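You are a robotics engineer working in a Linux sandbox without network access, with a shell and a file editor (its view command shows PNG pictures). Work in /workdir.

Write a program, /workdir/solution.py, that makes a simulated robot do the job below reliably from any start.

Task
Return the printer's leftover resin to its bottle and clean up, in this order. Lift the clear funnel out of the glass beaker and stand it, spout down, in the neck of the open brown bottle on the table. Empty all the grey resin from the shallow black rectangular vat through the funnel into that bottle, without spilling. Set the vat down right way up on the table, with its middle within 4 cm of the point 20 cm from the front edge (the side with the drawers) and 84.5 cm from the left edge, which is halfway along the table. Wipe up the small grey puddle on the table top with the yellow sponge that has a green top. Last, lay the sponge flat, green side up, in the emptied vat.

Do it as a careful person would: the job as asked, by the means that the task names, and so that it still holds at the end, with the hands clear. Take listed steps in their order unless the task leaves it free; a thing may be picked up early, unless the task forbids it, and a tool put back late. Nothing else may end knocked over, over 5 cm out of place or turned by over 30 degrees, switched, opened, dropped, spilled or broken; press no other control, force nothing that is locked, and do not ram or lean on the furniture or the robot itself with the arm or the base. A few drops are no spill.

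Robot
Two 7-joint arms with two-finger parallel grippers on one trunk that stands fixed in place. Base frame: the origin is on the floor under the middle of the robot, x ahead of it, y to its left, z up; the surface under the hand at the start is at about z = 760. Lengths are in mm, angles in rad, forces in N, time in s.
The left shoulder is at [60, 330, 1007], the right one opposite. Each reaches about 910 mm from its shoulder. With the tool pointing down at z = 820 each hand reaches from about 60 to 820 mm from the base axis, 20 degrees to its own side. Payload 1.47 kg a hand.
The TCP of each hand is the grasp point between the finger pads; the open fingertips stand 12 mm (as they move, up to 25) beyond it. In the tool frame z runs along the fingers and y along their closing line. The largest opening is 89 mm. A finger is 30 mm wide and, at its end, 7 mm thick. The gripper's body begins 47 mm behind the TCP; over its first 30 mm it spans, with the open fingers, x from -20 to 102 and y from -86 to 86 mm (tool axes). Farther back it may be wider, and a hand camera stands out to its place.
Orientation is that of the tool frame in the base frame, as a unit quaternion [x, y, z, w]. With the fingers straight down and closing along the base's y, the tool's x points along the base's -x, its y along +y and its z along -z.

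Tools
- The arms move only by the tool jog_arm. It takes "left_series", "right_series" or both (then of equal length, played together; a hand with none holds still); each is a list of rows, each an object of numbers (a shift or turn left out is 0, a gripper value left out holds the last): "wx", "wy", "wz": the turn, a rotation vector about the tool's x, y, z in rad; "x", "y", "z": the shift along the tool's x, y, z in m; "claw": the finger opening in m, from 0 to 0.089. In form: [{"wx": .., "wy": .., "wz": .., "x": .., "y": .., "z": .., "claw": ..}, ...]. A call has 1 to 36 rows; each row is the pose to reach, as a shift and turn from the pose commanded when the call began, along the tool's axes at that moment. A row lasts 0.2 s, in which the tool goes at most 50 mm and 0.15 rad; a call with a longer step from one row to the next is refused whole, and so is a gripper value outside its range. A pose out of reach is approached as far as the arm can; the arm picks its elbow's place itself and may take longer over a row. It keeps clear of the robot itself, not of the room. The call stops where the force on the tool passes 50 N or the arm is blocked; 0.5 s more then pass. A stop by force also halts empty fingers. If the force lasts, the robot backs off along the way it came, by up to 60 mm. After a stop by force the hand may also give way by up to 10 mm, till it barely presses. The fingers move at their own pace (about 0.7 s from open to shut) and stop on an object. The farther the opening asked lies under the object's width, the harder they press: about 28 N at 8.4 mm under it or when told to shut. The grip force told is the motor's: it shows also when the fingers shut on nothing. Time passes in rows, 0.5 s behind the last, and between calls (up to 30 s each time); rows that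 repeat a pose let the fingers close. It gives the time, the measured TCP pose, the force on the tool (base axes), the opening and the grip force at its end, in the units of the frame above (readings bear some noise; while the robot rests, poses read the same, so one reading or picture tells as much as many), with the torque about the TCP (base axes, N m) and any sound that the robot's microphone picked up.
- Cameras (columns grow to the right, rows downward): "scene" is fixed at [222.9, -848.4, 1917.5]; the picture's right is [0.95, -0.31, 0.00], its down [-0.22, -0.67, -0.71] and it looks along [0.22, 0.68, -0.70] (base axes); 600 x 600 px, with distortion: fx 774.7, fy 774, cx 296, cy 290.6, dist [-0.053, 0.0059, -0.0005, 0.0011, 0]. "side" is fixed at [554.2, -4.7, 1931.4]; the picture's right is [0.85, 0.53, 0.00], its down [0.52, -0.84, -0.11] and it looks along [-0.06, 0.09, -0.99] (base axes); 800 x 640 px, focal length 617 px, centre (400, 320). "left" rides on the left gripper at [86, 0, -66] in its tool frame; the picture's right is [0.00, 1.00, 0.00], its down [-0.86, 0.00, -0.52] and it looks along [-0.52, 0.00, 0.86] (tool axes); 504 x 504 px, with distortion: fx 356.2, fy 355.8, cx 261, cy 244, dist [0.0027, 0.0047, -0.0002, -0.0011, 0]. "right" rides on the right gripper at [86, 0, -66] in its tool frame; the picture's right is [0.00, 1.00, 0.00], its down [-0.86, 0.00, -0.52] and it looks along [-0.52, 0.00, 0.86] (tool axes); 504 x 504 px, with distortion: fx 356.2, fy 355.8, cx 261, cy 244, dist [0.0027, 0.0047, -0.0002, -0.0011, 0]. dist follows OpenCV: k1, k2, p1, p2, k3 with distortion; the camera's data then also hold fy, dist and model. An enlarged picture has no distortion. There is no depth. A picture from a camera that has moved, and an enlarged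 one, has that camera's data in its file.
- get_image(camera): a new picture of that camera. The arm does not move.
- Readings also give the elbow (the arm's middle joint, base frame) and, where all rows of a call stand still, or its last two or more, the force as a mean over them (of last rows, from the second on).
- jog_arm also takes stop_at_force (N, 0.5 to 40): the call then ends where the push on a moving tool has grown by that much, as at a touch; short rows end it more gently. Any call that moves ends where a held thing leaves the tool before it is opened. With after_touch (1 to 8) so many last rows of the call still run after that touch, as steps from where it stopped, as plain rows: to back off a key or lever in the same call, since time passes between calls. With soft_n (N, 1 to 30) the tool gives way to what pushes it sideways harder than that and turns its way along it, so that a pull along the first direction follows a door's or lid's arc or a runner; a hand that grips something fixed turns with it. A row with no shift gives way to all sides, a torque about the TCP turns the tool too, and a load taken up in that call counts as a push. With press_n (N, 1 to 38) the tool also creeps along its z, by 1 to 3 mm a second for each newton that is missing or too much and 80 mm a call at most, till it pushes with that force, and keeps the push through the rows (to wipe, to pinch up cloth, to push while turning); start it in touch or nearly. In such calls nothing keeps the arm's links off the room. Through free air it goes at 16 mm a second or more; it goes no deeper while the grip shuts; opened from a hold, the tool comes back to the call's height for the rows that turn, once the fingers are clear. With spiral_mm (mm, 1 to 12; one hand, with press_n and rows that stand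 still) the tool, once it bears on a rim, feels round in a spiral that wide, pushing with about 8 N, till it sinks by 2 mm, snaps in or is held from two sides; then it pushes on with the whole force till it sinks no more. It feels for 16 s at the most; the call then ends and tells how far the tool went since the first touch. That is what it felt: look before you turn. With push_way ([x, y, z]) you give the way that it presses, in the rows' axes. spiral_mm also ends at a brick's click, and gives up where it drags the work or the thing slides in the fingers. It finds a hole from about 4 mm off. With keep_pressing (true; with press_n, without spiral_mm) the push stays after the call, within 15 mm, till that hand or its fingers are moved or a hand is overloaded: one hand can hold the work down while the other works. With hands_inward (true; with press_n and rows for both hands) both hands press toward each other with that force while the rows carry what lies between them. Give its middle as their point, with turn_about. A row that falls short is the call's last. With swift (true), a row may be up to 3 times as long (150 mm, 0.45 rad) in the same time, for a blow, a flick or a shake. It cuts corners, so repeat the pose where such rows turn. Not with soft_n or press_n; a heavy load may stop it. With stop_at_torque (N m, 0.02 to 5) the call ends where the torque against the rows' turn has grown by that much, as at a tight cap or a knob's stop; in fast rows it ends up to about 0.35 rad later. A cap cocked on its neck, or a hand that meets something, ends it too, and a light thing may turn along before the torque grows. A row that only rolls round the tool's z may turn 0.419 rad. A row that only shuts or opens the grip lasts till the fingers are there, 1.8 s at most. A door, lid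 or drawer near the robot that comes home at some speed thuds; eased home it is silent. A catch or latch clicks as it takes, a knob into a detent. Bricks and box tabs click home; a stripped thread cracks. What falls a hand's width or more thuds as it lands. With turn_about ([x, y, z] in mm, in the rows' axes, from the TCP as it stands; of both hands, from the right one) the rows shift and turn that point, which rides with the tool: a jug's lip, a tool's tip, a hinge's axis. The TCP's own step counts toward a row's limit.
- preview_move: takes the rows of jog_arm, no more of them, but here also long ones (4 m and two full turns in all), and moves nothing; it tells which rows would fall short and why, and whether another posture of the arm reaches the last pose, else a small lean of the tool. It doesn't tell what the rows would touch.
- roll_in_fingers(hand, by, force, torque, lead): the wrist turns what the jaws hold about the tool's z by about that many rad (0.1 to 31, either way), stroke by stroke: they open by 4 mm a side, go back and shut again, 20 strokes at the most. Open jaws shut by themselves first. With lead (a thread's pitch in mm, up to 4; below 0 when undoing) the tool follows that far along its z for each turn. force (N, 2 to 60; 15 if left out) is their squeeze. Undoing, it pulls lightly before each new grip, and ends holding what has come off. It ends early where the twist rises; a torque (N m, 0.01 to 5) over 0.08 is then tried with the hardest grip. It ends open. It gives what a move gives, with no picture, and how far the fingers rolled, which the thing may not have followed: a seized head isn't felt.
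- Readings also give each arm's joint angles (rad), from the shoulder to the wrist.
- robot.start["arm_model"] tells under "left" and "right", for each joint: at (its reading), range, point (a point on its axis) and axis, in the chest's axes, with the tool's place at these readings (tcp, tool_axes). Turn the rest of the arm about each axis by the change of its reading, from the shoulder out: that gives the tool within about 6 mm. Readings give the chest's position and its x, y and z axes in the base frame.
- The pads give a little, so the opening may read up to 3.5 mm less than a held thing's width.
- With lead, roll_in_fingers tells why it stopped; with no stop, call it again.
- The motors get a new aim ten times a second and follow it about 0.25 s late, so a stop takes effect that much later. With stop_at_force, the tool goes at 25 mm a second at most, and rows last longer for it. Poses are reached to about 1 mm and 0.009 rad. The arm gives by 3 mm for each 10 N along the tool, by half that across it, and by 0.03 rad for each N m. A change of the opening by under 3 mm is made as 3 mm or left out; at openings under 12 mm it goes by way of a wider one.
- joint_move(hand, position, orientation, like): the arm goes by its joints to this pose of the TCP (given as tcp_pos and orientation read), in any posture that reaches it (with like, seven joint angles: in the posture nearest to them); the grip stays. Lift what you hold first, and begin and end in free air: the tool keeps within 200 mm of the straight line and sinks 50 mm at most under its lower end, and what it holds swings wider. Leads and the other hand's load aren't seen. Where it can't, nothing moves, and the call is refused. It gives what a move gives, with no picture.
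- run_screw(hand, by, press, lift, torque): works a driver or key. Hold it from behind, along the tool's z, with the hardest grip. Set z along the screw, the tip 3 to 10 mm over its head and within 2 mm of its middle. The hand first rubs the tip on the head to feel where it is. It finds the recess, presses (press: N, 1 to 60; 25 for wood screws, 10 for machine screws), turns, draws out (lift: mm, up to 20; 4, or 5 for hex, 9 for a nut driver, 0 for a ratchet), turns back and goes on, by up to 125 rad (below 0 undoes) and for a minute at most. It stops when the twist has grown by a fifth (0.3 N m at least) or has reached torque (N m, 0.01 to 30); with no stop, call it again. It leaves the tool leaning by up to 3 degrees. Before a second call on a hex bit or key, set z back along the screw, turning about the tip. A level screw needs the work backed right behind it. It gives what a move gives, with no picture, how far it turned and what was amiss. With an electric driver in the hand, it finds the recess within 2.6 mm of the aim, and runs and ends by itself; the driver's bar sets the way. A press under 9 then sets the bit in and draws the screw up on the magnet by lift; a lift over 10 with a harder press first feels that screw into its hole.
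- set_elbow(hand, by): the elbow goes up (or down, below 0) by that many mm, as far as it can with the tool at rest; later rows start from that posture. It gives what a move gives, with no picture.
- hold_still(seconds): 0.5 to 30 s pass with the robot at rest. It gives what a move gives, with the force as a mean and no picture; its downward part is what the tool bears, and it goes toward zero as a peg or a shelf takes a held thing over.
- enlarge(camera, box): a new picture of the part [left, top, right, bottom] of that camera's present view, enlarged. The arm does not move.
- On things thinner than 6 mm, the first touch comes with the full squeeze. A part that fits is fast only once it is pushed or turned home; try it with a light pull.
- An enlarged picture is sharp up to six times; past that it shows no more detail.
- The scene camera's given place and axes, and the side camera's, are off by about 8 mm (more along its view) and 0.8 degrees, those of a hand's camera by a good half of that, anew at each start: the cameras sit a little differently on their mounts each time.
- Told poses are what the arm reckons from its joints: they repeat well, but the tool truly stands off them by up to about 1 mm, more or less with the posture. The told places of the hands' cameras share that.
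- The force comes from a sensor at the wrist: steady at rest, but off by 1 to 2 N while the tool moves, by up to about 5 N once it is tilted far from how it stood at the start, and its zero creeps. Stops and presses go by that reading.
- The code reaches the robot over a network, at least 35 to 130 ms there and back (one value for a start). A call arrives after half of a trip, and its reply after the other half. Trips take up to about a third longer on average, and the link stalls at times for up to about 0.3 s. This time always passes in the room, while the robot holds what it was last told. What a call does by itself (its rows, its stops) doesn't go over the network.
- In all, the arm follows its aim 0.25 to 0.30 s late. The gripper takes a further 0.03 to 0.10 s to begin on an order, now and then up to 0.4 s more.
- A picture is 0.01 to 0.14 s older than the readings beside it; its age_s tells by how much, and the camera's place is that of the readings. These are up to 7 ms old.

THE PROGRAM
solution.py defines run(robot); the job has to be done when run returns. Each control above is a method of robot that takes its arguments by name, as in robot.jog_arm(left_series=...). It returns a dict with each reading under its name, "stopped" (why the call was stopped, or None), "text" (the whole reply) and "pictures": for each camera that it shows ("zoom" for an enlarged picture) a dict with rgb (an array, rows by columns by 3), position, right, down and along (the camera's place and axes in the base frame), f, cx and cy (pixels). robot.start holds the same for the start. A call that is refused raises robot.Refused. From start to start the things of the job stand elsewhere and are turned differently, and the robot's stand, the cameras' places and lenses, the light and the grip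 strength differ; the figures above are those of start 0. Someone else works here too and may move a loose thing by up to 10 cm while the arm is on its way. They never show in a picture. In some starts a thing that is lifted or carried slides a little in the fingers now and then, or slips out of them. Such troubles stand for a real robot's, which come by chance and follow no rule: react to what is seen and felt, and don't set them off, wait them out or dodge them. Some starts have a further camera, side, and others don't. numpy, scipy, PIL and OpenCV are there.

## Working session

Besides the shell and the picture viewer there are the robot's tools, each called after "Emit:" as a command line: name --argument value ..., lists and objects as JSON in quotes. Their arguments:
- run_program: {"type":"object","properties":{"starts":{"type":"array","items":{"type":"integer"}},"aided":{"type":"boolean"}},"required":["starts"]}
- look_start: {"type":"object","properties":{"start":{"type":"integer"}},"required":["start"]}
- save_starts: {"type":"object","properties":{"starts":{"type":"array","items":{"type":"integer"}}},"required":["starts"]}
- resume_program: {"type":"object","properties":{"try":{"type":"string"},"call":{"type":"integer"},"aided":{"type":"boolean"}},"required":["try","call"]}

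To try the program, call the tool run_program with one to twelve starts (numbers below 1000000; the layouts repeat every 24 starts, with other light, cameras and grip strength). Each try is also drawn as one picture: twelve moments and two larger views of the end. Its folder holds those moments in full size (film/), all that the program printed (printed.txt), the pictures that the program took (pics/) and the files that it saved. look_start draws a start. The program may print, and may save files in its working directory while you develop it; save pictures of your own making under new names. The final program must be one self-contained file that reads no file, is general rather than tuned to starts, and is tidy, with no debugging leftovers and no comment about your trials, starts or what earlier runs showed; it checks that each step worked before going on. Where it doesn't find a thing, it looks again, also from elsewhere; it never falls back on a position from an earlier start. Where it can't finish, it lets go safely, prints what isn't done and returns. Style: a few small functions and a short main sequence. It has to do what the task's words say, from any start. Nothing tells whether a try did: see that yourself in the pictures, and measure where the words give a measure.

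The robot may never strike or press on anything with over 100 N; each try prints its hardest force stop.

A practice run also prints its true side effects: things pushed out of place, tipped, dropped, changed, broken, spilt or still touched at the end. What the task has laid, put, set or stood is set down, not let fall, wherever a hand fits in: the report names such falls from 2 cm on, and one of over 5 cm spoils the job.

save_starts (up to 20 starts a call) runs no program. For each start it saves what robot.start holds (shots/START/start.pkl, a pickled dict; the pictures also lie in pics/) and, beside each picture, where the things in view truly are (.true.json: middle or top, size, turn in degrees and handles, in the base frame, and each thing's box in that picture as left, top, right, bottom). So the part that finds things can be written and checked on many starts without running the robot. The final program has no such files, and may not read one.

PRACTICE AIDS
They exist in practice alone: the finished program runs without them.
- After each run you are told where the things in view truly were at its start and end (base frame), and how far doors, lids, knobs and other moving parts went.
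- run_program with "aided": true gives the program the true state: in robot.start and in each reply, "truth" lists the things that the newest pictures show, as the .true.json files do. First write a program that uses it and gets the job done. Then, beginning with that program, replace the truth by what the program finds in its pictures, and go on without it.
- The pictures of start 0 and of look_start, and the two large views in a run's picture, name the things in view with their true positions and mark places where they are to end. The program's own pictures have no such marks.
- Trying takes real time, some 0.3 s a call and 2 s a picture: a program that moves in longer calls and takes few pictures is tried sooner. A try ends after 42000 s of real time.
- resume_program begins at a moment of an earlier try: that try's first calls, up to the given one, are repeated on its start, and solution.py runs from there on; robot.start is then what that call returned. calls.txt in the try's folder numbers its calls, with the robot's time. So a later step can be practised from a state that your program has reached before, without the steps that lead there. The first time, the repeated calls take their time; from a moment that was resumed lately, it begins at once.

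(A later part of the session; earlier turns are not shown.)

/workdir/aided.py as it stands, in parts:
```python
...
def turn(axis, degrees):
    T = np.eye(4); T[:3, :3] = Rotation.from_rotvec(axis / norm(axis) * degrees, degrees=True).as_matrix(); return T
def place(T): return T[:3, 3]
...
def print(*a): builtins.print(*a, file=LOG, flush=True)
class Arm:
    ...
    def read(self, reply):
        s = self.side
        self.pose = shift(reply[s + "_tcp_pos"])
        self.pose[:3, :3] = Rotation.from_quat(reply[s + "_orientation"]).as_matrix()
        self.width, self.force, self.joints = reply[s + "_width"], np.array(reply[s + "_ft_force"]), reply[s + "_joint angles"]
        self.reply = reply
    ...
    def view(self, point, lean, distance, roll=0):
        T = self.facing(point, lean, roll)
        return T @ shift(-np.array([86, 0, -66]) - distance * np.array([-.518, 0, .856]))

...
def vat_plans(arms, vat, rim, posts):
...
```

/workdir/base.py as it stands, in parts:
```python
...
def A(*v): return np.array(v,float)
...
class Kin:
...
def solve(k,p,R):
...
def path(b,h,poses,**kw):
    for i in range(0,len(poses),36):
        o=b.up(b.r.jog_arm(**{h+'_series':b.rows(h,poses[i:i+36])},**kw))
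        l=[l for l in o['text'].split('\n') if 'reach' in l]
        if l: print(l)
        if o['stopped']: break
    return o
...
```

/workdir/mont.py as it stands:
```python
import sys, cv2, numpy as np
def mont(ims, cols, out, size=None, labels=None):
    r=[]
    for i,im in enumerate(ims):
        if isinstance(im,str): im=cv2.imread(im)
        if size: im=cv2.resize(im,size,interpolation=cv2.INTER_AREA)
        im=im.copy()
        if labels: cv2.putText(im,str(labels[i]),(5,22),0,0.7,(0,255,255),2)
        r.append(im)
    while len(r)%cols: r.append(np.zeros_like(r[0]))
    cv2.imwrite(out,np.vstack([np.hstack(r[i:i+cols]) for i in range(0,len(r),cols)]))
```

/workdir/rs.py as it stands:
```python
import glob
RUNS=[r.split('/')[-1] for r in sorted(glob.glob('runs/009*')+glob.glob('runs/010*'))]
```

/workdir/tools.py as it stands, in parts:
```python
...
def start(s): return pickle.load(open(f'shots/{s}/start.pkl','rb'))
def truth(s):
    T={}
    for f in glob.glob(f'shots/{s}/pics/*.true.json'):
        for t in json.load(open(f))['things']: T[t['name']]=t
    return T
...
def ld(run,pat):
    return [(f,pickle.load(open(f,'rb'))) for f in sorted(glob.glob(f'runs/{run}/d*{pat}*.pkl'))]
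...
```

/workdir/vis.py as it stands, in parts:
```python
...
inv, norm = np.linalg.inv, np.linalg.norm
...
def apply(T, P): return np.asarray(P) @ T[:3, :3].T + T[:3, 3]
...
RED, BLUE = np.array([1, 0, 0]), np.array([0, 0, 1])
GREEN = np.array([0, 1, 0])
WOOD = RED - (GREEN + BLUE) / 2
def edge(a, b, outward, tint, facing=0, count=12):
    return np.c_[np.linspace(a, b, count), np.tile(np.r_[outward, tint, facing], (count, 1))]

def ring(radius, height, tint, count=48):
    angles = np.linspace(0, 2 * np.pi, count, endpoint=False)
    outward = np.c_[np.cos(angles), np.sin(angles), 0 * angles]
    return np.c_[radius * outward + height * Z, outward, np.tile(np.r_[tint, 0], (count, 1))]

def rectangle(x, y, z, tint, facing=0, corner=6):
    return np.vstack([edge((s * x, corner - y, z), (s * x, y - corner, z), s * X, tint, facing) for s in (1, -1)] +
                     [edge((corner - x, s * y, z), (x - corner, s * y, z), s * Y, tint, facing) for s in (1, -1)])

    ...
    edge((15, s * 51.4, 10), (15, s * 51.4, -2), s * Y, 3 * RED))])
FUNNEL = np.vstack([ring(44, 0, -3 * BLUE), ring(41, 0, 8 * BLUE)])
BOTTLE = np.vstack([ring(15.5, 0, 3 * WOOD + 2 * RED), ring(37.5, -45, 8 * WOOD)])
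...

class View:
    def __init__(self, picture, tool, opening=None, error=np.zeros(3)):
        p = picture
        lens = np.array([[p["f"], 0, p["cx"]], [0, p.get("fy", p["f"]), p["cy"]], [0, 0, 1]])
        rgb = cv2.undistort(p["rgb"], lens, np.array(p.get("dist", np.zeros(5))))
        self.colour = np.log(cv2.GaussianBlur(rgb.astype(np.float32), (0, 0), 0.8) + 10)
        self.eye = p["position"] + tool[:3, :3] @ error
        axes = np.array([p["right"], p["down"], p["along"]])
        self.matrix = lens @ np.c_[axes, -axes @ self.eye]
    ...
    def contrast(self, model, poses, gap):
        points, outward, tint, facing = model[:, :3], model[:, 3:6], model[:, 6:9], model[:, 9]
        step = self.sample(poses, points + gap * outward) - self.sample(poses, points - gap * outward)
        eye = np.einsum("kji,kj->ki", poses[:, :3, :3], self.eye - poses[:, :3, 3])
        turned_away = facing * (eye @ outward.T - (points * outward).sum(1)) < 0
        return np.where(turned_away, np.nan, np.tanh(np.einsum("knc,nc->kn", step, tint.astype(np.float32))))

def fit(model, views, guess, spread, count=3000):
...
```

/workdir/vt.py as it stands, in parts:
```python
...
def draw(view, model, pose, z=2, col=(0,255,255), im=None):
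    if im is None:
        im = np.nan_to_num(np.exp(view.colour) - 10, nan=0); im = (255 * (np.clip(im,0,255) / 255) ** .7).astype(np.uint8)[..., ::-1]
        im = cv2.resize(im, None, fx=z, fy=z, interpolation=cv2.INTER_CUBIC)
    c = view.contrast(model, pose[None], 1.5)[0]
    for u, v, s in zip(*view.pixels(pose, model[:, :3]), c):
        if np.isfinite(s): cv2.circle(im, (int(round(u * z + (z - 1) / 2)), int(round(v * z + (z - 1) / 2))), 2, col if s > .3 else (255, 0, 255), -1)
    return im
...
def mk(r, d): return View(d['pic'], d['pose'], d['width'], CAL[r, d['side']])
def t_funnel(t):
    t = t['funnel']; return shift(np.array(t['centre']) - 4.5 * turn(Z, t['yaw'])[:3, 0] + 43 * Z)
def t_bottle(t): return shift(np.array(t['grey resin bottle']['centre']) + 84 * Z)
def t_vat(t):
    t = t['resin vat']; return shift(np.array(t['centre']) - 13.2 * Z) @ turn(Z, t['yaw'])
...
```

View /workdir/v/a.png

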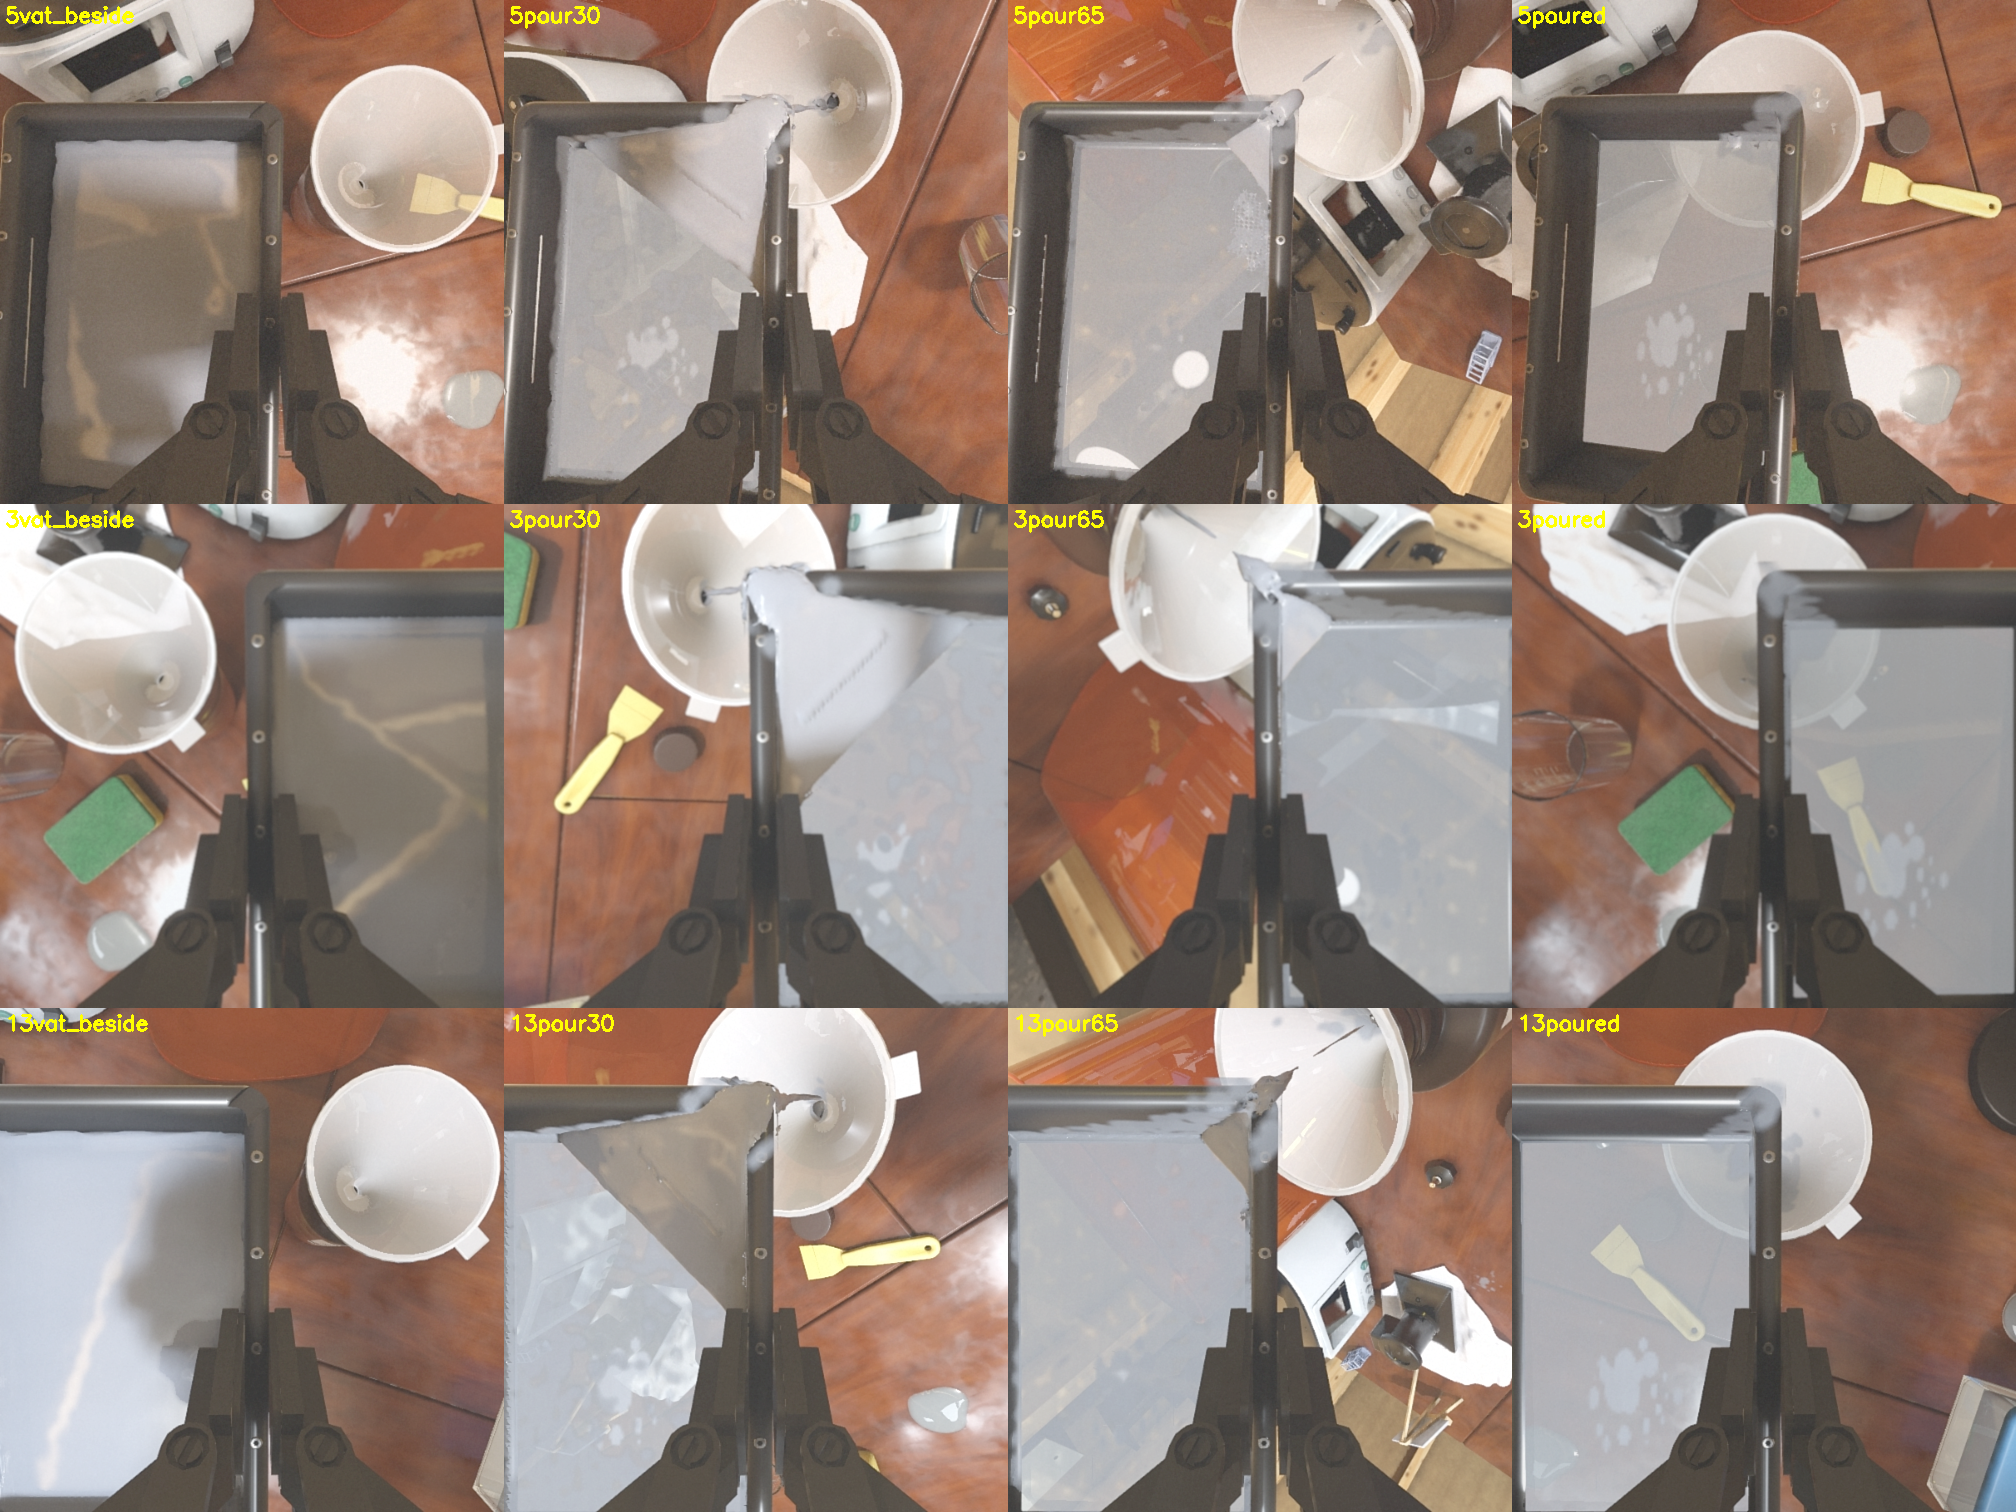

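```bash
cd /workdir && for r in runs/009* runs/010*; do echo -n "$r "; grep -m1 "^\[(" $r/log.txt | cut -c1-160; done; cat base.py | sed -n 1,200p | grep -n "class Kin" -A48; cat reach.py | head -40
```

```text
runs/009_start1 runs/009_start2 runs/010_start13 [(42, ('right', 0, -1, 30, 9, 49, 234)), (49, ('right', 0, -1, 40, 9, 84, 251)), (54, ('right', 0, 1, 30, 21, 49, 174))]
runs/010_start14 [(51, ('right', 2, 1, 40, 11, 61, 271)), (61, ('right', 2, 1, 50, 11, 87, 294)), (63, ('right', 2, -1, 40, 23, 61, 317))]
runs/010_start15 [(68, ('left', 0, -1, 30, 38, 150, 88)), (74, ('left', 0, 1, 30, 44, 75, 68)), (76, ('right', 1, -1, 30, 6, 121, 291))]
runs/010_start3 [(34, ('right', 0, 1, 30, 4, 80, 252)), (40, ('right', 0, -1, 30, 10, 80, 327)), (44, ('right', 0, 1, 40, 4, 114, 269))]
runs/010_start4 [(54, ('right', 2, 1, 50, 3, 50, 295)), (60, ('right', 2, -1, 50, 9, 50, 356)), (89, ('left', 1, -1, 30, 19, 147, 235))]
runs/010_start5 [(64, ('left', 0, -1, 30, 34, 131, 210)), (70, ('left', 0, 1, 30, 40, 61, 143)), (74, ('left', 0, -1, 40, 34, 159, 183))]
runs/010_start7 [(52, ('right', 0, 1, 30, 22, 76, 264)), (62, ('right', 0, 1, 40, 22, 110, 286)), (64, ('right', 0, -1, 30, 34, 76, 315))]
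runs/010_start9 [(63, ('left', 0, -1, 30, 33, 114, 218)), (70, ('left', 0, 1, 30, 40, 100, 137)), (74, ('left', 0, -1, 40, 34, 149, 197))]
59:class Kin:
60-    def __init__(s,st,h):
61-        m=st['arm_model'][h]; s.at=np.array(m['at']); s.lim=np.array(m['range'])
62-        c=np.array(st['chest position'])
63-        s.pt=np.array(m['point'])+c; s.ax=np.array([unit(a) for a in m['axis']])
64-        s.p=np.array(m['tcp'])+c; s.R=Rot.from_matrix(np.array(m['tool_axes']).T).as_matrix()
65-    def fk(s,q):
66-        T=Rot.from_rotvec(s.ax*(np.array(q)-s.at)[:,None]).as_matrix()
67-        R=np.eye(3); t=np.zeros(3); pts=np.empty((7,3)); axs=np.empty((7,3))
68-        for i in range(7):
69-            pts[i]=R@s.pt[i]+t; axs[i]=R@s.ax[i]
70-            R=R@T[i]; t=pts[i]-R@s.pt[i]
71-        return R@s.p+t,R@s.R,pts,axs
72-    def ik(s,p,R,q,it=40,pull=0.0):
73-        q=np.array(q,float)
74-        for k in range(it):
75-            p1,R1,pts,axs=s.fk(q)
76-            e=np.r_[(p-p1)/300,Rot.from_matrix(R@R1.T).as_rotvec()]
77-            n=np.linalg.norm(e)
78-            if n<1e-3 and (pull==0 or k>5): break
79-            J=np.vstack([np.cross(axs,p1-pts).T/300,axs.T])
80-            Ji=J.T@np.linalg.inv(J@J.T+(1e-3+0.05*n*n)*np.eye(6))
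81-            dq=Ji@e
82-            if pull and k<it-8:
83-                g=np.zeros(7); g[2]=-q[2]*pull
84-                dq+=g-Ji@(J@g)
85-            q=np.clip(q+dq*min(1,0.5/np.abs(dq).max()),s.lim[:,0],s.lim[:,1])
86-        return q,n
87-def quat(R): return [float(a) for a in Rot.from_matrix(R).as_quat()]
88-def solve(k,p,R):
89-    best=None
90-    sh=k.pt[0]; hd=np.arctan2(p[1]-sh[1],p[0]-sh[0])*k.ax[0][2]
91-    for q7 in (-1.8,0,1.8):
92-      for q5,q6 in((0,1.2),(1.2,0.8),(-1.2,0.8)):
93-        q,n=k.ik(p,R,[hd,0.2,0,1.6,q5,q6,q7],pull=0.5)
94-        c=n*1000+abs(q[2])+abs(q[4])*.5+max(0,abs(q[6])-2.7)*10
95-        if best is None or c<best[0]: best=(c,q,n)
96-    return best[1:]
97-def jmove(b,h,p,R):
98-    k=Kin(b.r.start if 'arm_model' in b.r.start else pickle.load(open('/workdir/shots/0/start.pkl','rb')),h); q,n=solve(k,p,R)
99-    o=b.up(b.r.joint_move(hand=h,position=[float(a) for a in p],orientation=quat(R),like=[float(a) for a in q]))
100-    print('jmove',np.round(q,2),round(n,4),b.st[h+'_joint angles'],b.st['time'])
101-def show(b,h,tag=''):
102-    print(tag,'t',b.st['time'],'p',b.st[h+'_tcp_pos'],'w',b.st[h+'_width'],'g',b.st[h+'_grasp_force'],'F',b.st[h+'_ft_force'],'T',b.st[h+'_ft_torque'],'q',np.round(b.st[h+'_joint angles'],2))
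103-def path(b,h,poses,**kw):
104-    for i in range(0,len(poses),36):
105-        o=b.up(b.r.jog_arm(**{h+'_series':b.rows(h,poses[i:i+36])},**kw))
106-        l=[l for l in o['text'].split('\n') if 'reach' in l]
107-        if l: print(l)
from tools import *
SH={'left':A(60,330,1007),'right':A(60,-330,1007)}
def slack(h,p,R):
    t=R[:,2]; w=p-247*t-SH[h]; ax=w@t
    return 649-np.hypot(ax,np.linalg.norm(w-ax*t)-76)
def hd(v): return np.degrees(np.arctan2(v[1],v[0]))
def cands(c,yaw,bot,leans=(45,),be=47,short=False,same=False):
    out=[]
    for h in SH:
      for k in ((0,1,2,3) if short else (0,2)):
        al,ac=(75,47) if k%2==0 else (47,75)
        for s in (1,-1):
          for ph in leans:
            for cs in ((1,-1) if same else (1,)):
              Rg=rot(Y,180-ph); t=Rg[:,2]
              G=A(0,-s*(ac+4),8+15*np.sin(np.radians(ph)))-t*24.5
              Rv=rot(Z,yaw+90*k); g=c*A(1,1,0)+Z*760+Rv@G
              rel=(yaw+90*k-hd(g-SH[h])+180)%360-180
              s0=slack(h,g+Z*60,Rv@Rg)
              L=A(al,s*cs*ac,26); d=rot(Z,s*cs*be)@X; sp=1e9
              for th in range(0,86,12):
                T=rot(np.cross(Z,d),th); p=bot*A(1,1,0)+Z*(989+27*np.cos(np.radians(th))); q=p
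                for _ in range(4):
                    Rw=rot(Z,hd(q-SH[h])-hd(T@t))@T; q=p+Rw@(G-L)
                sp=min(sp,slack(h,q,Rw@Rg))
              out.append((min(s0,sp),h,k%2,s,ph,cs,round(rel),round(yaw+90*k+180)%360-180,round(s0),round(sp)))
    return out
if __name__=='__main__':
  for s in range(24):
    T=truth(s); c=A(*T['resin vat']['centre']); b=A(*T['grey resin bottle']['centre'])
    o=[x for x in cands(c,T['resin vat']['yaw'],b,short=True,same=True) if abs(x[6])<100]
    f=lambda L: sorted(L,reverse=True)[0][1:] if L else None
    print(s,f([x for x in o if x[2]==0 and x[5]==1 and x[1]=='right']),f([x for x in o if x[2]==0 and x[5]==1 and x[1]=='left']),'short',f([x for x in o if x[2]==1 and x[5]==1]))grep: runs/009_start1/log.txt: No such file or directory
grep: runs/009_start2/log.txt: No such file or directory
```

```bash
cd /workdir && python3 -c "
from tools import *
for s in range(24):
    t=truth(s); T=A(*t['table top']['top'])
    g=lambda n:np.round(A(*t[n]['centre'])[:2]).astype(int).tolist() if n in t else None
    print(s,T[:2].astype(int).tolist(),'vat',g('resin vat'),t['resin vat']['yaw'],'bot',g('grey resin bottle'),'fun',g('funnel'),'sp',g('sponge'))
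print({k:(np.round(A(*v['centre'])-T).tolist(),v.get('size')) for k,v in t.items() if 'centre' in v})
"
```

```text
0 [682, -137] vat [605, -210] 143.0 bot [723, 97] fun [540, 245] sp [381, 175]
1 [683, -86] vat [607, -162] 162.0 bot [783, -30] fun [540, 296] sp [684, 201]
2 [632, -87] vat [508, -155] 108.0 bot [658, 220] fun [490, 295] sp [520, 180]
3 [582, -137] vat [473, -195] 21.0 bot [607, 155] fun [440, 245] sp [451, 141]
4 [682, -87] vat [568, -165] -159.0 bot [693, 205] fun [540, 295] sp [431, 306]
5 [682, -137] vat [529, -221] -86.0 bot [707, 156] fun [540, 245] sp [405, 202]
6 [633, -86] vat [532, -140] 20.0 bot [644, 199] fun [490, 296] sp [330, 272]
7 [582, -136] vat [495, -201] 44.0 bot [610, 158] fun [440, 246] sp [459, 30]
8 [633, -136] vat [525, -196] 168.0 bot [637, 147] fun [490, 246] sp [334, 210]
9 [682, -87] vat [547, -151] -81.0 bot [741, 203] fun [540, 295] sp [408, 303]
10 [682, -137] vat [576, -218] 118.0 bot [723, 97] fun [540, 245] sp [570, 130]
11 [683, -86] vat [542, -173] -102.0 bot [677, 194] fun [540, 296] sp [342, 198]
12 [682, -87] vat [568, -179] -21.0 bot [723, 147] fun [540, 295] sp [424, 322]
13 [682, -137] vat [533, -231] -3.0 bot [785, -86] fun [540, 245] sp [406, 213]
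14 [682, -137] vat [531, -209] -149.0 bot [723, 97] fun [540, 245] sp [618, 131]
15 [632, -137] vat [514, -204] -90.0 bot [555, 129] fun [490, 245] sp [319, 186]
16 [632, -137] vat [515, -204] 108.0 bot [572, 145] fun [490, 245] sp [328, 227]
17 [632, -137] vat [513, -183] 175.0 bot [669, 134] fun [490, 245] sp [556, 140]
18 [632, -137] vat [490, -244] -172.0 bot [614, 154] fun [490, 245] sp [302, 246]
19 [682, -187] vat [575, -270] 92.0 bot [723, 47] fun [540, 195] sp [570, 80]
20 [632, -187] vat [468, -203] 101.0 bot [641, 80] fun [490, 195] sp [520, 80]
21 [582, -137] vat [490, -208] 93.0 bot [609, 155] fun [440, 245] sp [470, 130]
22 [633, -86] vat [482, -147] 12.0 bot [632, 188] fun [490, 296] sp [340, 293]
23 [633, -86] vat [545, -132] -162.0 bot [689, 209] fun [490, 296] sp [570, 198]
{'funnel': ([-143.0, 382.0, 71.0], [97.0, 88.0, 86.0]), 'resin vat': ([-88.0, -46.0, 13.0], [181.0, 110.0, 27.0]), 'grey resin bottle': ([56.0, 295.0, 84.0], [75.0, 75.0, 168.0]), 'sponge': ([-63.0, 284.0, 16.0], None)}
```

```bash
cd /workdir && cat > t6.py <<'E'
import os; os.chdir('/tmp'); import sys; sys.path.insert(0,'/workdir')
import aided as a; os.chdir('/workdir')
from vt import *
from base import Kin, solve
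st=start(0); arms=[a.Arm(type('R',(),{'start':st})(),s) for s in ('left','right')]
K={s:Kin(st,s) for s in ('left','right')}
for s in range(24):
    t=truth(s); rim=place(t_bottle(t))+48.5*Z; bk=place(t_funnel(t))-19*Z; out=[]
    for dy in (0,45,90,135):
        vat=t_vat(t)@turn(Z,dy)
        P=[p for p in a.vat_plans(arms,vat,rim,[(rim,44),(bk,38)]) if p[2]%2==0]
        p=P[0]; G=vat@turn(Z,90*p[2])@p[3]; q,n=solve(K[p[1].side],place(G),G[:3,:3])
        out.append('%s l%d off%d sl%d g%d%s'%(p[-1][0][0],*p[-1][3:],' BAD' if n>.01 else ' q5=%.1f'%q[4]))
    print(s,' | '.join(out))
print(K['left'].lim)
E
python3 t6.py
```

```text
0 l l30 off4 sl86 g138 q5=-0.1 | r l40 off1 sl61 g280 q5=-0.0 | r l40 off37 sl61 g249 q5=1.6 | l l30 off35 sl87 g128 q5=0.6
1 l l50 off21 sl69 g129 q5=-1.9 | r l40 off5 sl67 g147 q5=-0.1 | r l40 off53 sl67 g184 q5=1.3 | l l50 off18 sl69 g138 q5=-1.1
2 l l30 off21 sl188 g223 q5=0.8 | l l30 off16 sl188 g220 q5=-0.8 | r l50 off3 sl65 g370 q5=-0.1 | r l50 off38 sl65 g357 q5=-1.3
3 r l30 off4 sl79 g252 q5=0.2 | r l30 off44 sl79 g282 q5=1.3 | l l30 off13 sl190 g202 q5=0.7 | l l30 off24 sl190 g193 q5=-0.8
4 r l50 off3 sl49 g295 q5=0.1 | r l50 off46 sl49 g343 q5=-1.5 | l l30 off21 sl149 g211 q5=0.7 | l l30 off17 sl149 g207 q5=-0.6
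5 l l30 off34 sl131 g210 q5=0.7 | l l30 off5 sl130 g219 q5=-0.1 | r l50 off3 sl68 g373 q5=0.1 | r l50 off32 sl68 g360 q5=-1.1
6 r l40 off4 sl62 g315 q5=-0.1 | r l40 off40 sl62 g285 q5=1.6 | l l30 off21 sl192 g176 q5=0.8 | l l30 off16 sl192 g173 q5=-0.8
7 r l30 off22 sl76 g264 q5=1.7 | l l30 off38 sl164 g145 q5=0.8 | l l30 off0 sl164 g153 q5=-0.0 | r l30 off12 sl76 g312 q5=0.8
8 r l30 off23 sl63 g288 q5=-1.6 | r l30 off11 sl63 g242 q5=-0.8 | l l30 off52 sl133 g109 q5=0.8 | l l30 off4 sl152 g212 q5=0.1
9 l l30 off33 sl114 g218 q5=0.8 | l l30 off4 sl114 g219 q5=-0.1 | l l30 off52 sl114 g280 q5=-0.8 | l l30 off82 sl92 g133 q5=0.6
10 l l30 off12 sl105 g205 q5=0.2 | l l30 off27 sl105 g179 q5=-0.6 | r l40 off11 sl61 g250 q5=-0.5 | l l30 off59 sl72 g100 q5=0.7
11 l l30 off54 sl134 g142 q5=0.8 | l l30 off7 sl158 g245 q5=0.1 | l l30 off31 sl159 g222 q5=-0.8 | r l50 off10 sl67 g314 q5=-0.3
12 l l30 off21 sl118 g187 q5=-0.7 | r l50 off2 sl61 g281 q5=-0.1 | l l30 off65 sl94 g107 q5=0.7 | l l30 off17 sl118 g208 q5=0.6
13 r l30 off9 sl49 g234 q5=0.7 | r l30 off25 sl49 g214 q5=1.6 | r l30 off75 sl49 g238 q5=0.9 | l l50 off2 sl43 g143 q5=-0.0
14 r l40 off11 sl61 g272 q5=-0.4 | l l30 off54 sl105 g133 q5=0.7 | l l30 off6 sl105 g242 q5=0.1 | l l30 off32 sl105 g208 q5=-0.8
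15 l l30 off38 sl150 g87 q5=0.8 | l l30 off0 sl150 g94 q5=-0.0 | r l30 off10 sl130 g263 q5=0.7 | r l30 off24 sl130 g217 q5=1.6
16 l l30 off19 sl157 g147 q5=0.7 | l l30 off19 sl157 g156 q5=-0.7 | r l30 off4 sl109 g217 q5=0.2 | r l30 off44 sl109 g248 q5=1.3
17 r l40 off18 sl82 g297 q5=0.7 | r l40 off17 sl82 g266 q5=-0.7 | l l30 off44 sl160 g132 q5=0.8 | l l30 off3 sl161 g242 q5=-0.1
18 r l30 off3 sl75 g358 q5=-0.2 | r l30 off37 sl75 g310 q5=1.4 | l l30 off26 sl141 g201 q5=0.7 | l l30 off12 sl141 g210 q5=-0.6
19 l l30 off36 sl62 g143 q5=0.6 | l l30 off3 sl62 g152 q5=-0.0 | r l30 off1 sl51 g292 q5=-0.0 | r l30 off37 sl51 g244 q5=1.3
20 l l30 off23 sl167 g164 q5=0.8 | l l30 off15 sl167 g151 q5=-0.7 | r l30 off1 sl97 g284 q5=-0.1 | r l30 off34 sl97 g240 q5=1.5
21 l l30 off33 sl166 g159 q5=0.8 | l l30 off5 sl165 g167 q5=-0.1 | r l30 off7 sl78 g320 q5=0.4 | r l30 off27 sl78 g272 q5=1.6
22 r l40 off5 sl77 g324 q5=0.2 | r l40 off29 sl77 g293 q5=2.0 | l l30 off26 sl204 g180 q5=1.0 | l l30 off11 sl204 g181 q5=-0.8
23 r l50 off1 sl50 g338 q5=-0.0 | r l50 off38 sl50 g324 q5=-1.3 | l l30 off25 sl160 g195 q5=0.8 | l l30 off13 sl160 g188 q5=-0.7
[[-3.1  3.1]
 [-2.   2.1]
 [-3.1  3.1]
 [-0.1  3.2]
 [-3.1  3.1]
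 [-1.7  3.1]
 [-3.1  3.1]]
```

```bash
cd /workdir && python3 - <<'E'
s=open('vis.py').read()
a=s.index('FUNNEL = '); b=s.index('class View')
s=s[:a]+'''FUNNEL = np.vstack([ring(44.7, 0, -3 * BLUE), ring(41.5, 0, 8 * BLUE)])
HELD_FUNNEL = np.vstack([FUNNEL, ring(6, -86, -3 * BLUE, 16)])
BOTTLE = np.vstack([ring(15.5, 0, 3 * WOOD + 2 * RED), ring(38, -43, 8 * WOOD)])
def vat_outline(level):
    return np.vstack([rectangle(81.5, 54.3, 26, 2 * RED + 2 * WOOD, -1), rectangle(81.5, 54.3, 0, 2 * RED + 2 * WOOD, 1),
                 rectangle(73.5, 45, 26, -3 * BLUE, 1), rectangle(73.5, 45, level, -3 * BLUE, -1)])
VAT, EMPTY = vat_outline(8), vat_outline(1)
SCREWS = np.vstack([ring(1.7, 26.5, -3 * GREEN, 8) + np.r_[x, y, np.zeros(8)] for x in range(-60, 61, 30) for y in (-51, 51)])
SPONGE = rectangle(47, 31.7, 32, 3 * (RED - GREEN))
CORNER = np.vstack([edge((0, -10, 0), (0, -1100, 0), -X, -4 * WOOD, count=40), edge((10, 0, 0), (350, 0, 0), Y, -4 * WOOD, count=24)])
PUDDLE = ring(32, 0, 2 * WOOD - BLUE)

'''+s[b:]
a=s.index('def fit')
s=s[:a]+'''def fit(model, views, guess, spread, count=4000, pivot=None, coarse=5, fine=None):
    rng = np.random.default_rng(0)
    spread = np.array(spread, float)
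    pivot = guess if pivot is None else pivot
    offsets = rng.uniform(-1, 1, (count, 6)) * spread
    offsets[:500] *= 0.15
    fine = fine or min(norm(view.eye - place(guess)) for view in views) / 300
    for gap in np.geomspace(coarse, fine, 10):
        poses = np.tile(np.eye(4), (len(offsets), 1, 1))
        poses[:, :3, :3], poses[:, :3, 3] = Rotation.from_rotvec(offsets[:, 3:], degrees=True).as_matrix(), offsets[:, :3]
        poses = pivot @ poses @ inv(pivot) @ guess
        scores = np.concatenate([sum(np.nansum(view.contrast(model, poses[i:i + 5000], gap), axis=1) for view in views) for i in range(0, len(poses), 5000)])
        order = np.argsort(-scores)[:40]
        best = offsets[order]
        offsets = np.r_[best, np.clip(best.repeat(30, 0) + rng.normal(size=(1200, 6)) * np.minimum(gap, spread) * 0.4, -spread, spread)]
    pose = poses[order[0]]
    seen = np.concatenate([view.contrast(model, pose[None], 1.5 * fine)[0] for view in views])
    return pose, np.nansum(seen) / max(np.isfinite(seen).sum(), 40)
'''
open('vis.py','w').write(s)
E
cat > t7.py <<'E'
from vt import *
import sys
ims=[]
M=np.vstack([rectangle(81.5, 54.3, 26, 2 * RED + 2 * WOOD, -1),SCREWS]) if sys.argv[1]=='a' else np.vstack([vat_outline(4),SCREWS])
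for r in RUNS:
    f,d=ld(r,'vat_at')[0]; grip=inv(t_vat(d['truth']))@d['pose']; out=[]
    for f,d in ld(r,''):
        tag=f.split('/')[-1][4:-4]
        if not tag.startswith(('vat_held','vat_beside','pour','vat_back')): continue
        v=mk(r,d); P,q=fit(M,[v],d['pose']@inv(grip),(12,2,14,7,7,2),12000,pivot=d['pose'],coarse=2)
        t=d['truth']['resin vat']; e=d['pose'][:3,:3].T@(apply(P,13.2*Z)-t['centre'])
        out.append('%d,%d,%d/%d q%d'%(*np.round(e),round(np.degrees(np.arccos(P[2,2]))-t['tilt']),q*100))
        if r=='010_start5' and tag in('vat_beside','pour30','poured') or r=='010_start3' and tag=='pour65': ims.append(draw(v,M,P))
    print(r[9:],' | '.join(out))
mont(ims,2,'v/a.png',(800,800))
E
python3 t7.py b; echo; python3 t7.py a
```

```text
1 -1,-1,1/0 q67 | 0,-1,1/0 q62 | 0,0,0/1 q58 | -1,-2,3/0 q55 | -4,-2,6/2 q61 | 0,-2,0/0 q56 | 1,-1,0/1 q45 | -4,0,11/-2 q33 | 10,1,11/-6 q33 | -6,1,10/-4 q42 | -5,1,10/-2 q51 | -2,-1,4/1 q67 | -2,-1,3/1 q66
2 2,-1,-1/0 q77 | 2,-1,-1/1 q77 | 1,0,-1/0 q74 | 1,-1,0/2 q65 | -1,0,1/1 q60 | 2,1,-3/1 q58 | 1,0,-3/1 q48 | 1,0,0/0 q61 | 0,0,1/-1 q64 | -1,-1,4/-2 q65 | -1,-1,4/-2 q67 | -1,1,3/2 q59 | 1,1,1/2 q71
13 -2,0,4/4 q57 | -4,0,8/5 q59 | -1,0,0/1 q64 | -1,-1,-3/-1 q73 | -3,-1,6/4 q58 | -1,-1,-2/0 q61 | -2,-1,-1/1 q48 | -3,0,-1/0 q60 | -3,1,0/-1 q59 | -4,0,1/-1 q71 | -4,0,1/-1 q77 | -1,0,-1/1 q80 | -2,-1,0/0 q84
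14 2,-1,0/0 q77 | 1,-1,2/1 q78 | 0,-2,4/4 q68 | 1,-1,2/0 q73 | -1,-2,4/2 q66 | -4,-2,9/-2 q46 | -1,0,5/-1 q48 | 1,0,0/1 q55 | 0,1,2/0 q61 | -1,1,4/-3 q62 | -1,1,4/-2 q67 | 0,-2,2/2 q69 | 0,-2,2/1 q76
15 -3,0,3/2 q73 | -3,0,3/1 q70 | -4,0,10/6 q64 | -2,0,4/2 q61 | -4,0,11/7 q56 | -4,0,10/-5 q53 | -4,0,14/-4 q41 | -2,0,1/0 q59 | -2,0,2/0 q61 | -2,0,2/0 q56 | -2,0,3/-1 q65 | -1,0,1/0 q60 | -1,0,2/0 q70
3 -2,0,3/2 q78 | -2,0,3/3 q79 | 0,0,1/1 q81 | -3,0,6/4 q64 | -3,-1,6/3 q65 | -4,-1,8/-4 q54 | -3,-2,0/-4 q42 | 0,0,0/1 q62 | 0,1,-1/2 q64 | -3,0,7/-3 q46 | -3,0,5/-3 q54 | -1,0,0/0 q59 | -1,0,0/0 q71
4 1,-1,0/0 q75 | 2,-1,1/0 q74 | 1,-1,0/1 q73 | 2,-1,0/1 q63 | 2,-2,0/0 q67 | 0,-1,1/1 q54 | -1,-1,1/1 q42 | -2,-1,2/-1 q46 | -2,-1,3/-1 q57 | -3,0,4/-2 q60 | -3,1,4/-2 q62 | -2,-2,3/1 q60 | -1,-2,3/1 q70
5 0,0,0/0 q83 | -1,0,0/0 q80 | -1,-2,1/0 q80 | -3,-1,4/-2 q53 | -2,-1,1/-3 q57 | -2,0,2/1 q52 | -1,1,3/-1 q45 | -1,1,3/-1 q61 | 0,1,1/0 q67 | 0,1,2/-1 q59 | 0,1,2/0 q59 | -1,0,-3/0 q38 | -2,-1,2/0 q64
7 -3,-1,4/3 q74 | -3,-1,5/3 q72 | -3,-1,8/4 q73 | -3,-1,8/5 q65 | -4,-1,8/5 q67 | -3,-1,6/-2 q49 | -3,-1,11/-5 q39 | -1,-1,2/-1 q62 | -1,0,2/-1 q63 | -4,-1,8/-4 q53 | -4,-1,9/-4 q55 | -3,-1,6/3 q64 | -4,0,7/4 q63
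9 0,1,0/0 q76 | 0,1,0/1 q78 | 0,-1,0/0 q76 | -3,0,5/3 q56 | 0,-1,0/0 q65 | -1,0,-1/2 q59 | -1,1,1/1 q49 | 0,2,2/-1 q59 | 0,2,2/-1 q64 | -1,1,6/-3 q63 | -1,1,6/-3 q66 | -1,0,3/2 q69 | -2,0,3/2 q67

1 -1,-1,1/0 q77 | 0,-1,1/-1 q73 | 0,-1,0/1 q64 | 1,-2,0/1 q63 | 0,-2,0/1 q69 | 1,-1,0/1 q73 | 1,-1,-1/1 q60 | 2,0,-1/1 q58 | 2,1,-1/1 q52 | 1,1,-1/0 q63 | 1,2,-1/1 q67 | 0,-1,0/0 q67 | -1,-2,0/5 q60
2 -1,0,6/5 q65 | 0,0,3/3 q72 | -2,0,6/4 q70 | 0,0,2/2 q66 | -2,1,3/2 q64 | -1,1,7/-3 q63 | -2,0,7/-4 q45 | 1,0,1/-1 q64 | -1,-1,3/-2 q55 | -2,-2,7/-3 q62 | -1,-1,6/-3 q69 | 0,1,3/2 q64 | 0,1,3/3 q65
13 0,-2,3/8 q63 | -4,0,7/6 q65 | -1,0,-2/0 q79 | -1,-1,-3/-1 q78 | -3,-1,6/5 q67 | -2,0,-2/0 q76 | -1,-1,-2/2 q62 | -3,0,-1/0 q67 | -2,0,-1/1 q71 | -3,-1,-1/1 q70 | -3,-1,-1/1 q78 | 0,-1,-2/0 q81 | -2,-1,-1/0 q78
14 1,-1,1/0 q82 | 1,-1,1/0 q83 | 1,-2,1/1 q80 | 1,-1,2/0 q73 | -1,-2,2/1 q71 | 1,-2,-1/0 q63 | 1,0,1/1 q54 | -1,-1,0/-1 q58 | 1,1,0/1 q64 | 0,1,3/0 q62 | 0,1,3/-1 q68 | 1,-2,1/0 q74 | 0,-1,2/1 q79
15 -2,0,0/-1 q76 | -1,-1,0/0 q73 | -1,0,0/0 q81 | -1,-1,1/0 q69 | -1,0,1/0 q72 | 0,0,0/1 q82 | -1,0,0/1 q66 | -1,-1,0/2 q59 | -2,-1,1/1 q69 | -1,0,1/1 q62 | -1,0,1/1 q69 | -1,-1,1/-1 q71 | -1,0,1/0 q83
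3 -1,1,0/-1 q82 | -1,0,-1/-1 q81 | 0,0,-1/-1 q85 | -2,0,5/4 q69 | -3,-1,6/4 q70 | -3,0,4/-1 q67 | -1,-1,-2/1 q52 | 0,0,0/1 q75 | -3,0,5/-2 q57 | -2,1,5/-2 q58 | -2,1,5/-2 q61 | -3,-1,5/4 q72 | -4,-1,6/4 q76
4 0,-2,1/1 q78 | 0,-2,2/1 q80 | -1,-2,1/1 q80 | 1,-2,1/1 q68 | 1,-2,1/1 q70 | -1,-1,2/-1 q64 | -2,-1,1/-1 q50 | -1,-1,2/-1 q57 | -1,-1,1/0 q63 | -2,1,3/-2 q55 | -1,1,2/-1 q65 | 0,-2,1/2 q67 | 0,-2,1/1 q75
5 -1,0,0/0 q86 | -2,0,2/0 q81 | -5,0,11/7 q52 | -3,-1,4/-2 q57 | -3,0,1/1 q68 | -2,1,3/1 q54 | -2,1,3/-1 q57 | -1,1,3/-2 q63 | 0,1,1/-1 q67 | 0,1,2/-1 q69 | 0,1,2/0 q69 | -2,0,-1/-1 q42 | -2,-1,3/0 q69
7 -2,-1,1/0 q83 | -3,-1,6/4 q68 | -3,-1,7/4 q69 | -2,0,6/4 q68 | -3,-1,6/4 q72 | -3,-1,5/-2 q59 | 0,0,1/1 q64 | -1,0,1/1 q72 | 0,0,1/1 q71 | -3,0,7/-3 q62 | -3,-1,8/-3 q62 | -4,-1,7/4 q70 | -3,0,7/5 q75
9 -1,1,1/-1 q76 | -1,1,1/1 q76 | -1,0,2/1 q78 | -3,0,6/3 q59 | -3,0,6/4 q62 | -4,0,10/-4 q59 | 0,2,0/2 q53 | -2,3,8/-5 q51 | -2,2,8/-5 q53 | -1,2,7/-5 q69 | -2,2,9/-6 q72 | -3,0,6/4 q59 | -2,0,5/4 q67
```

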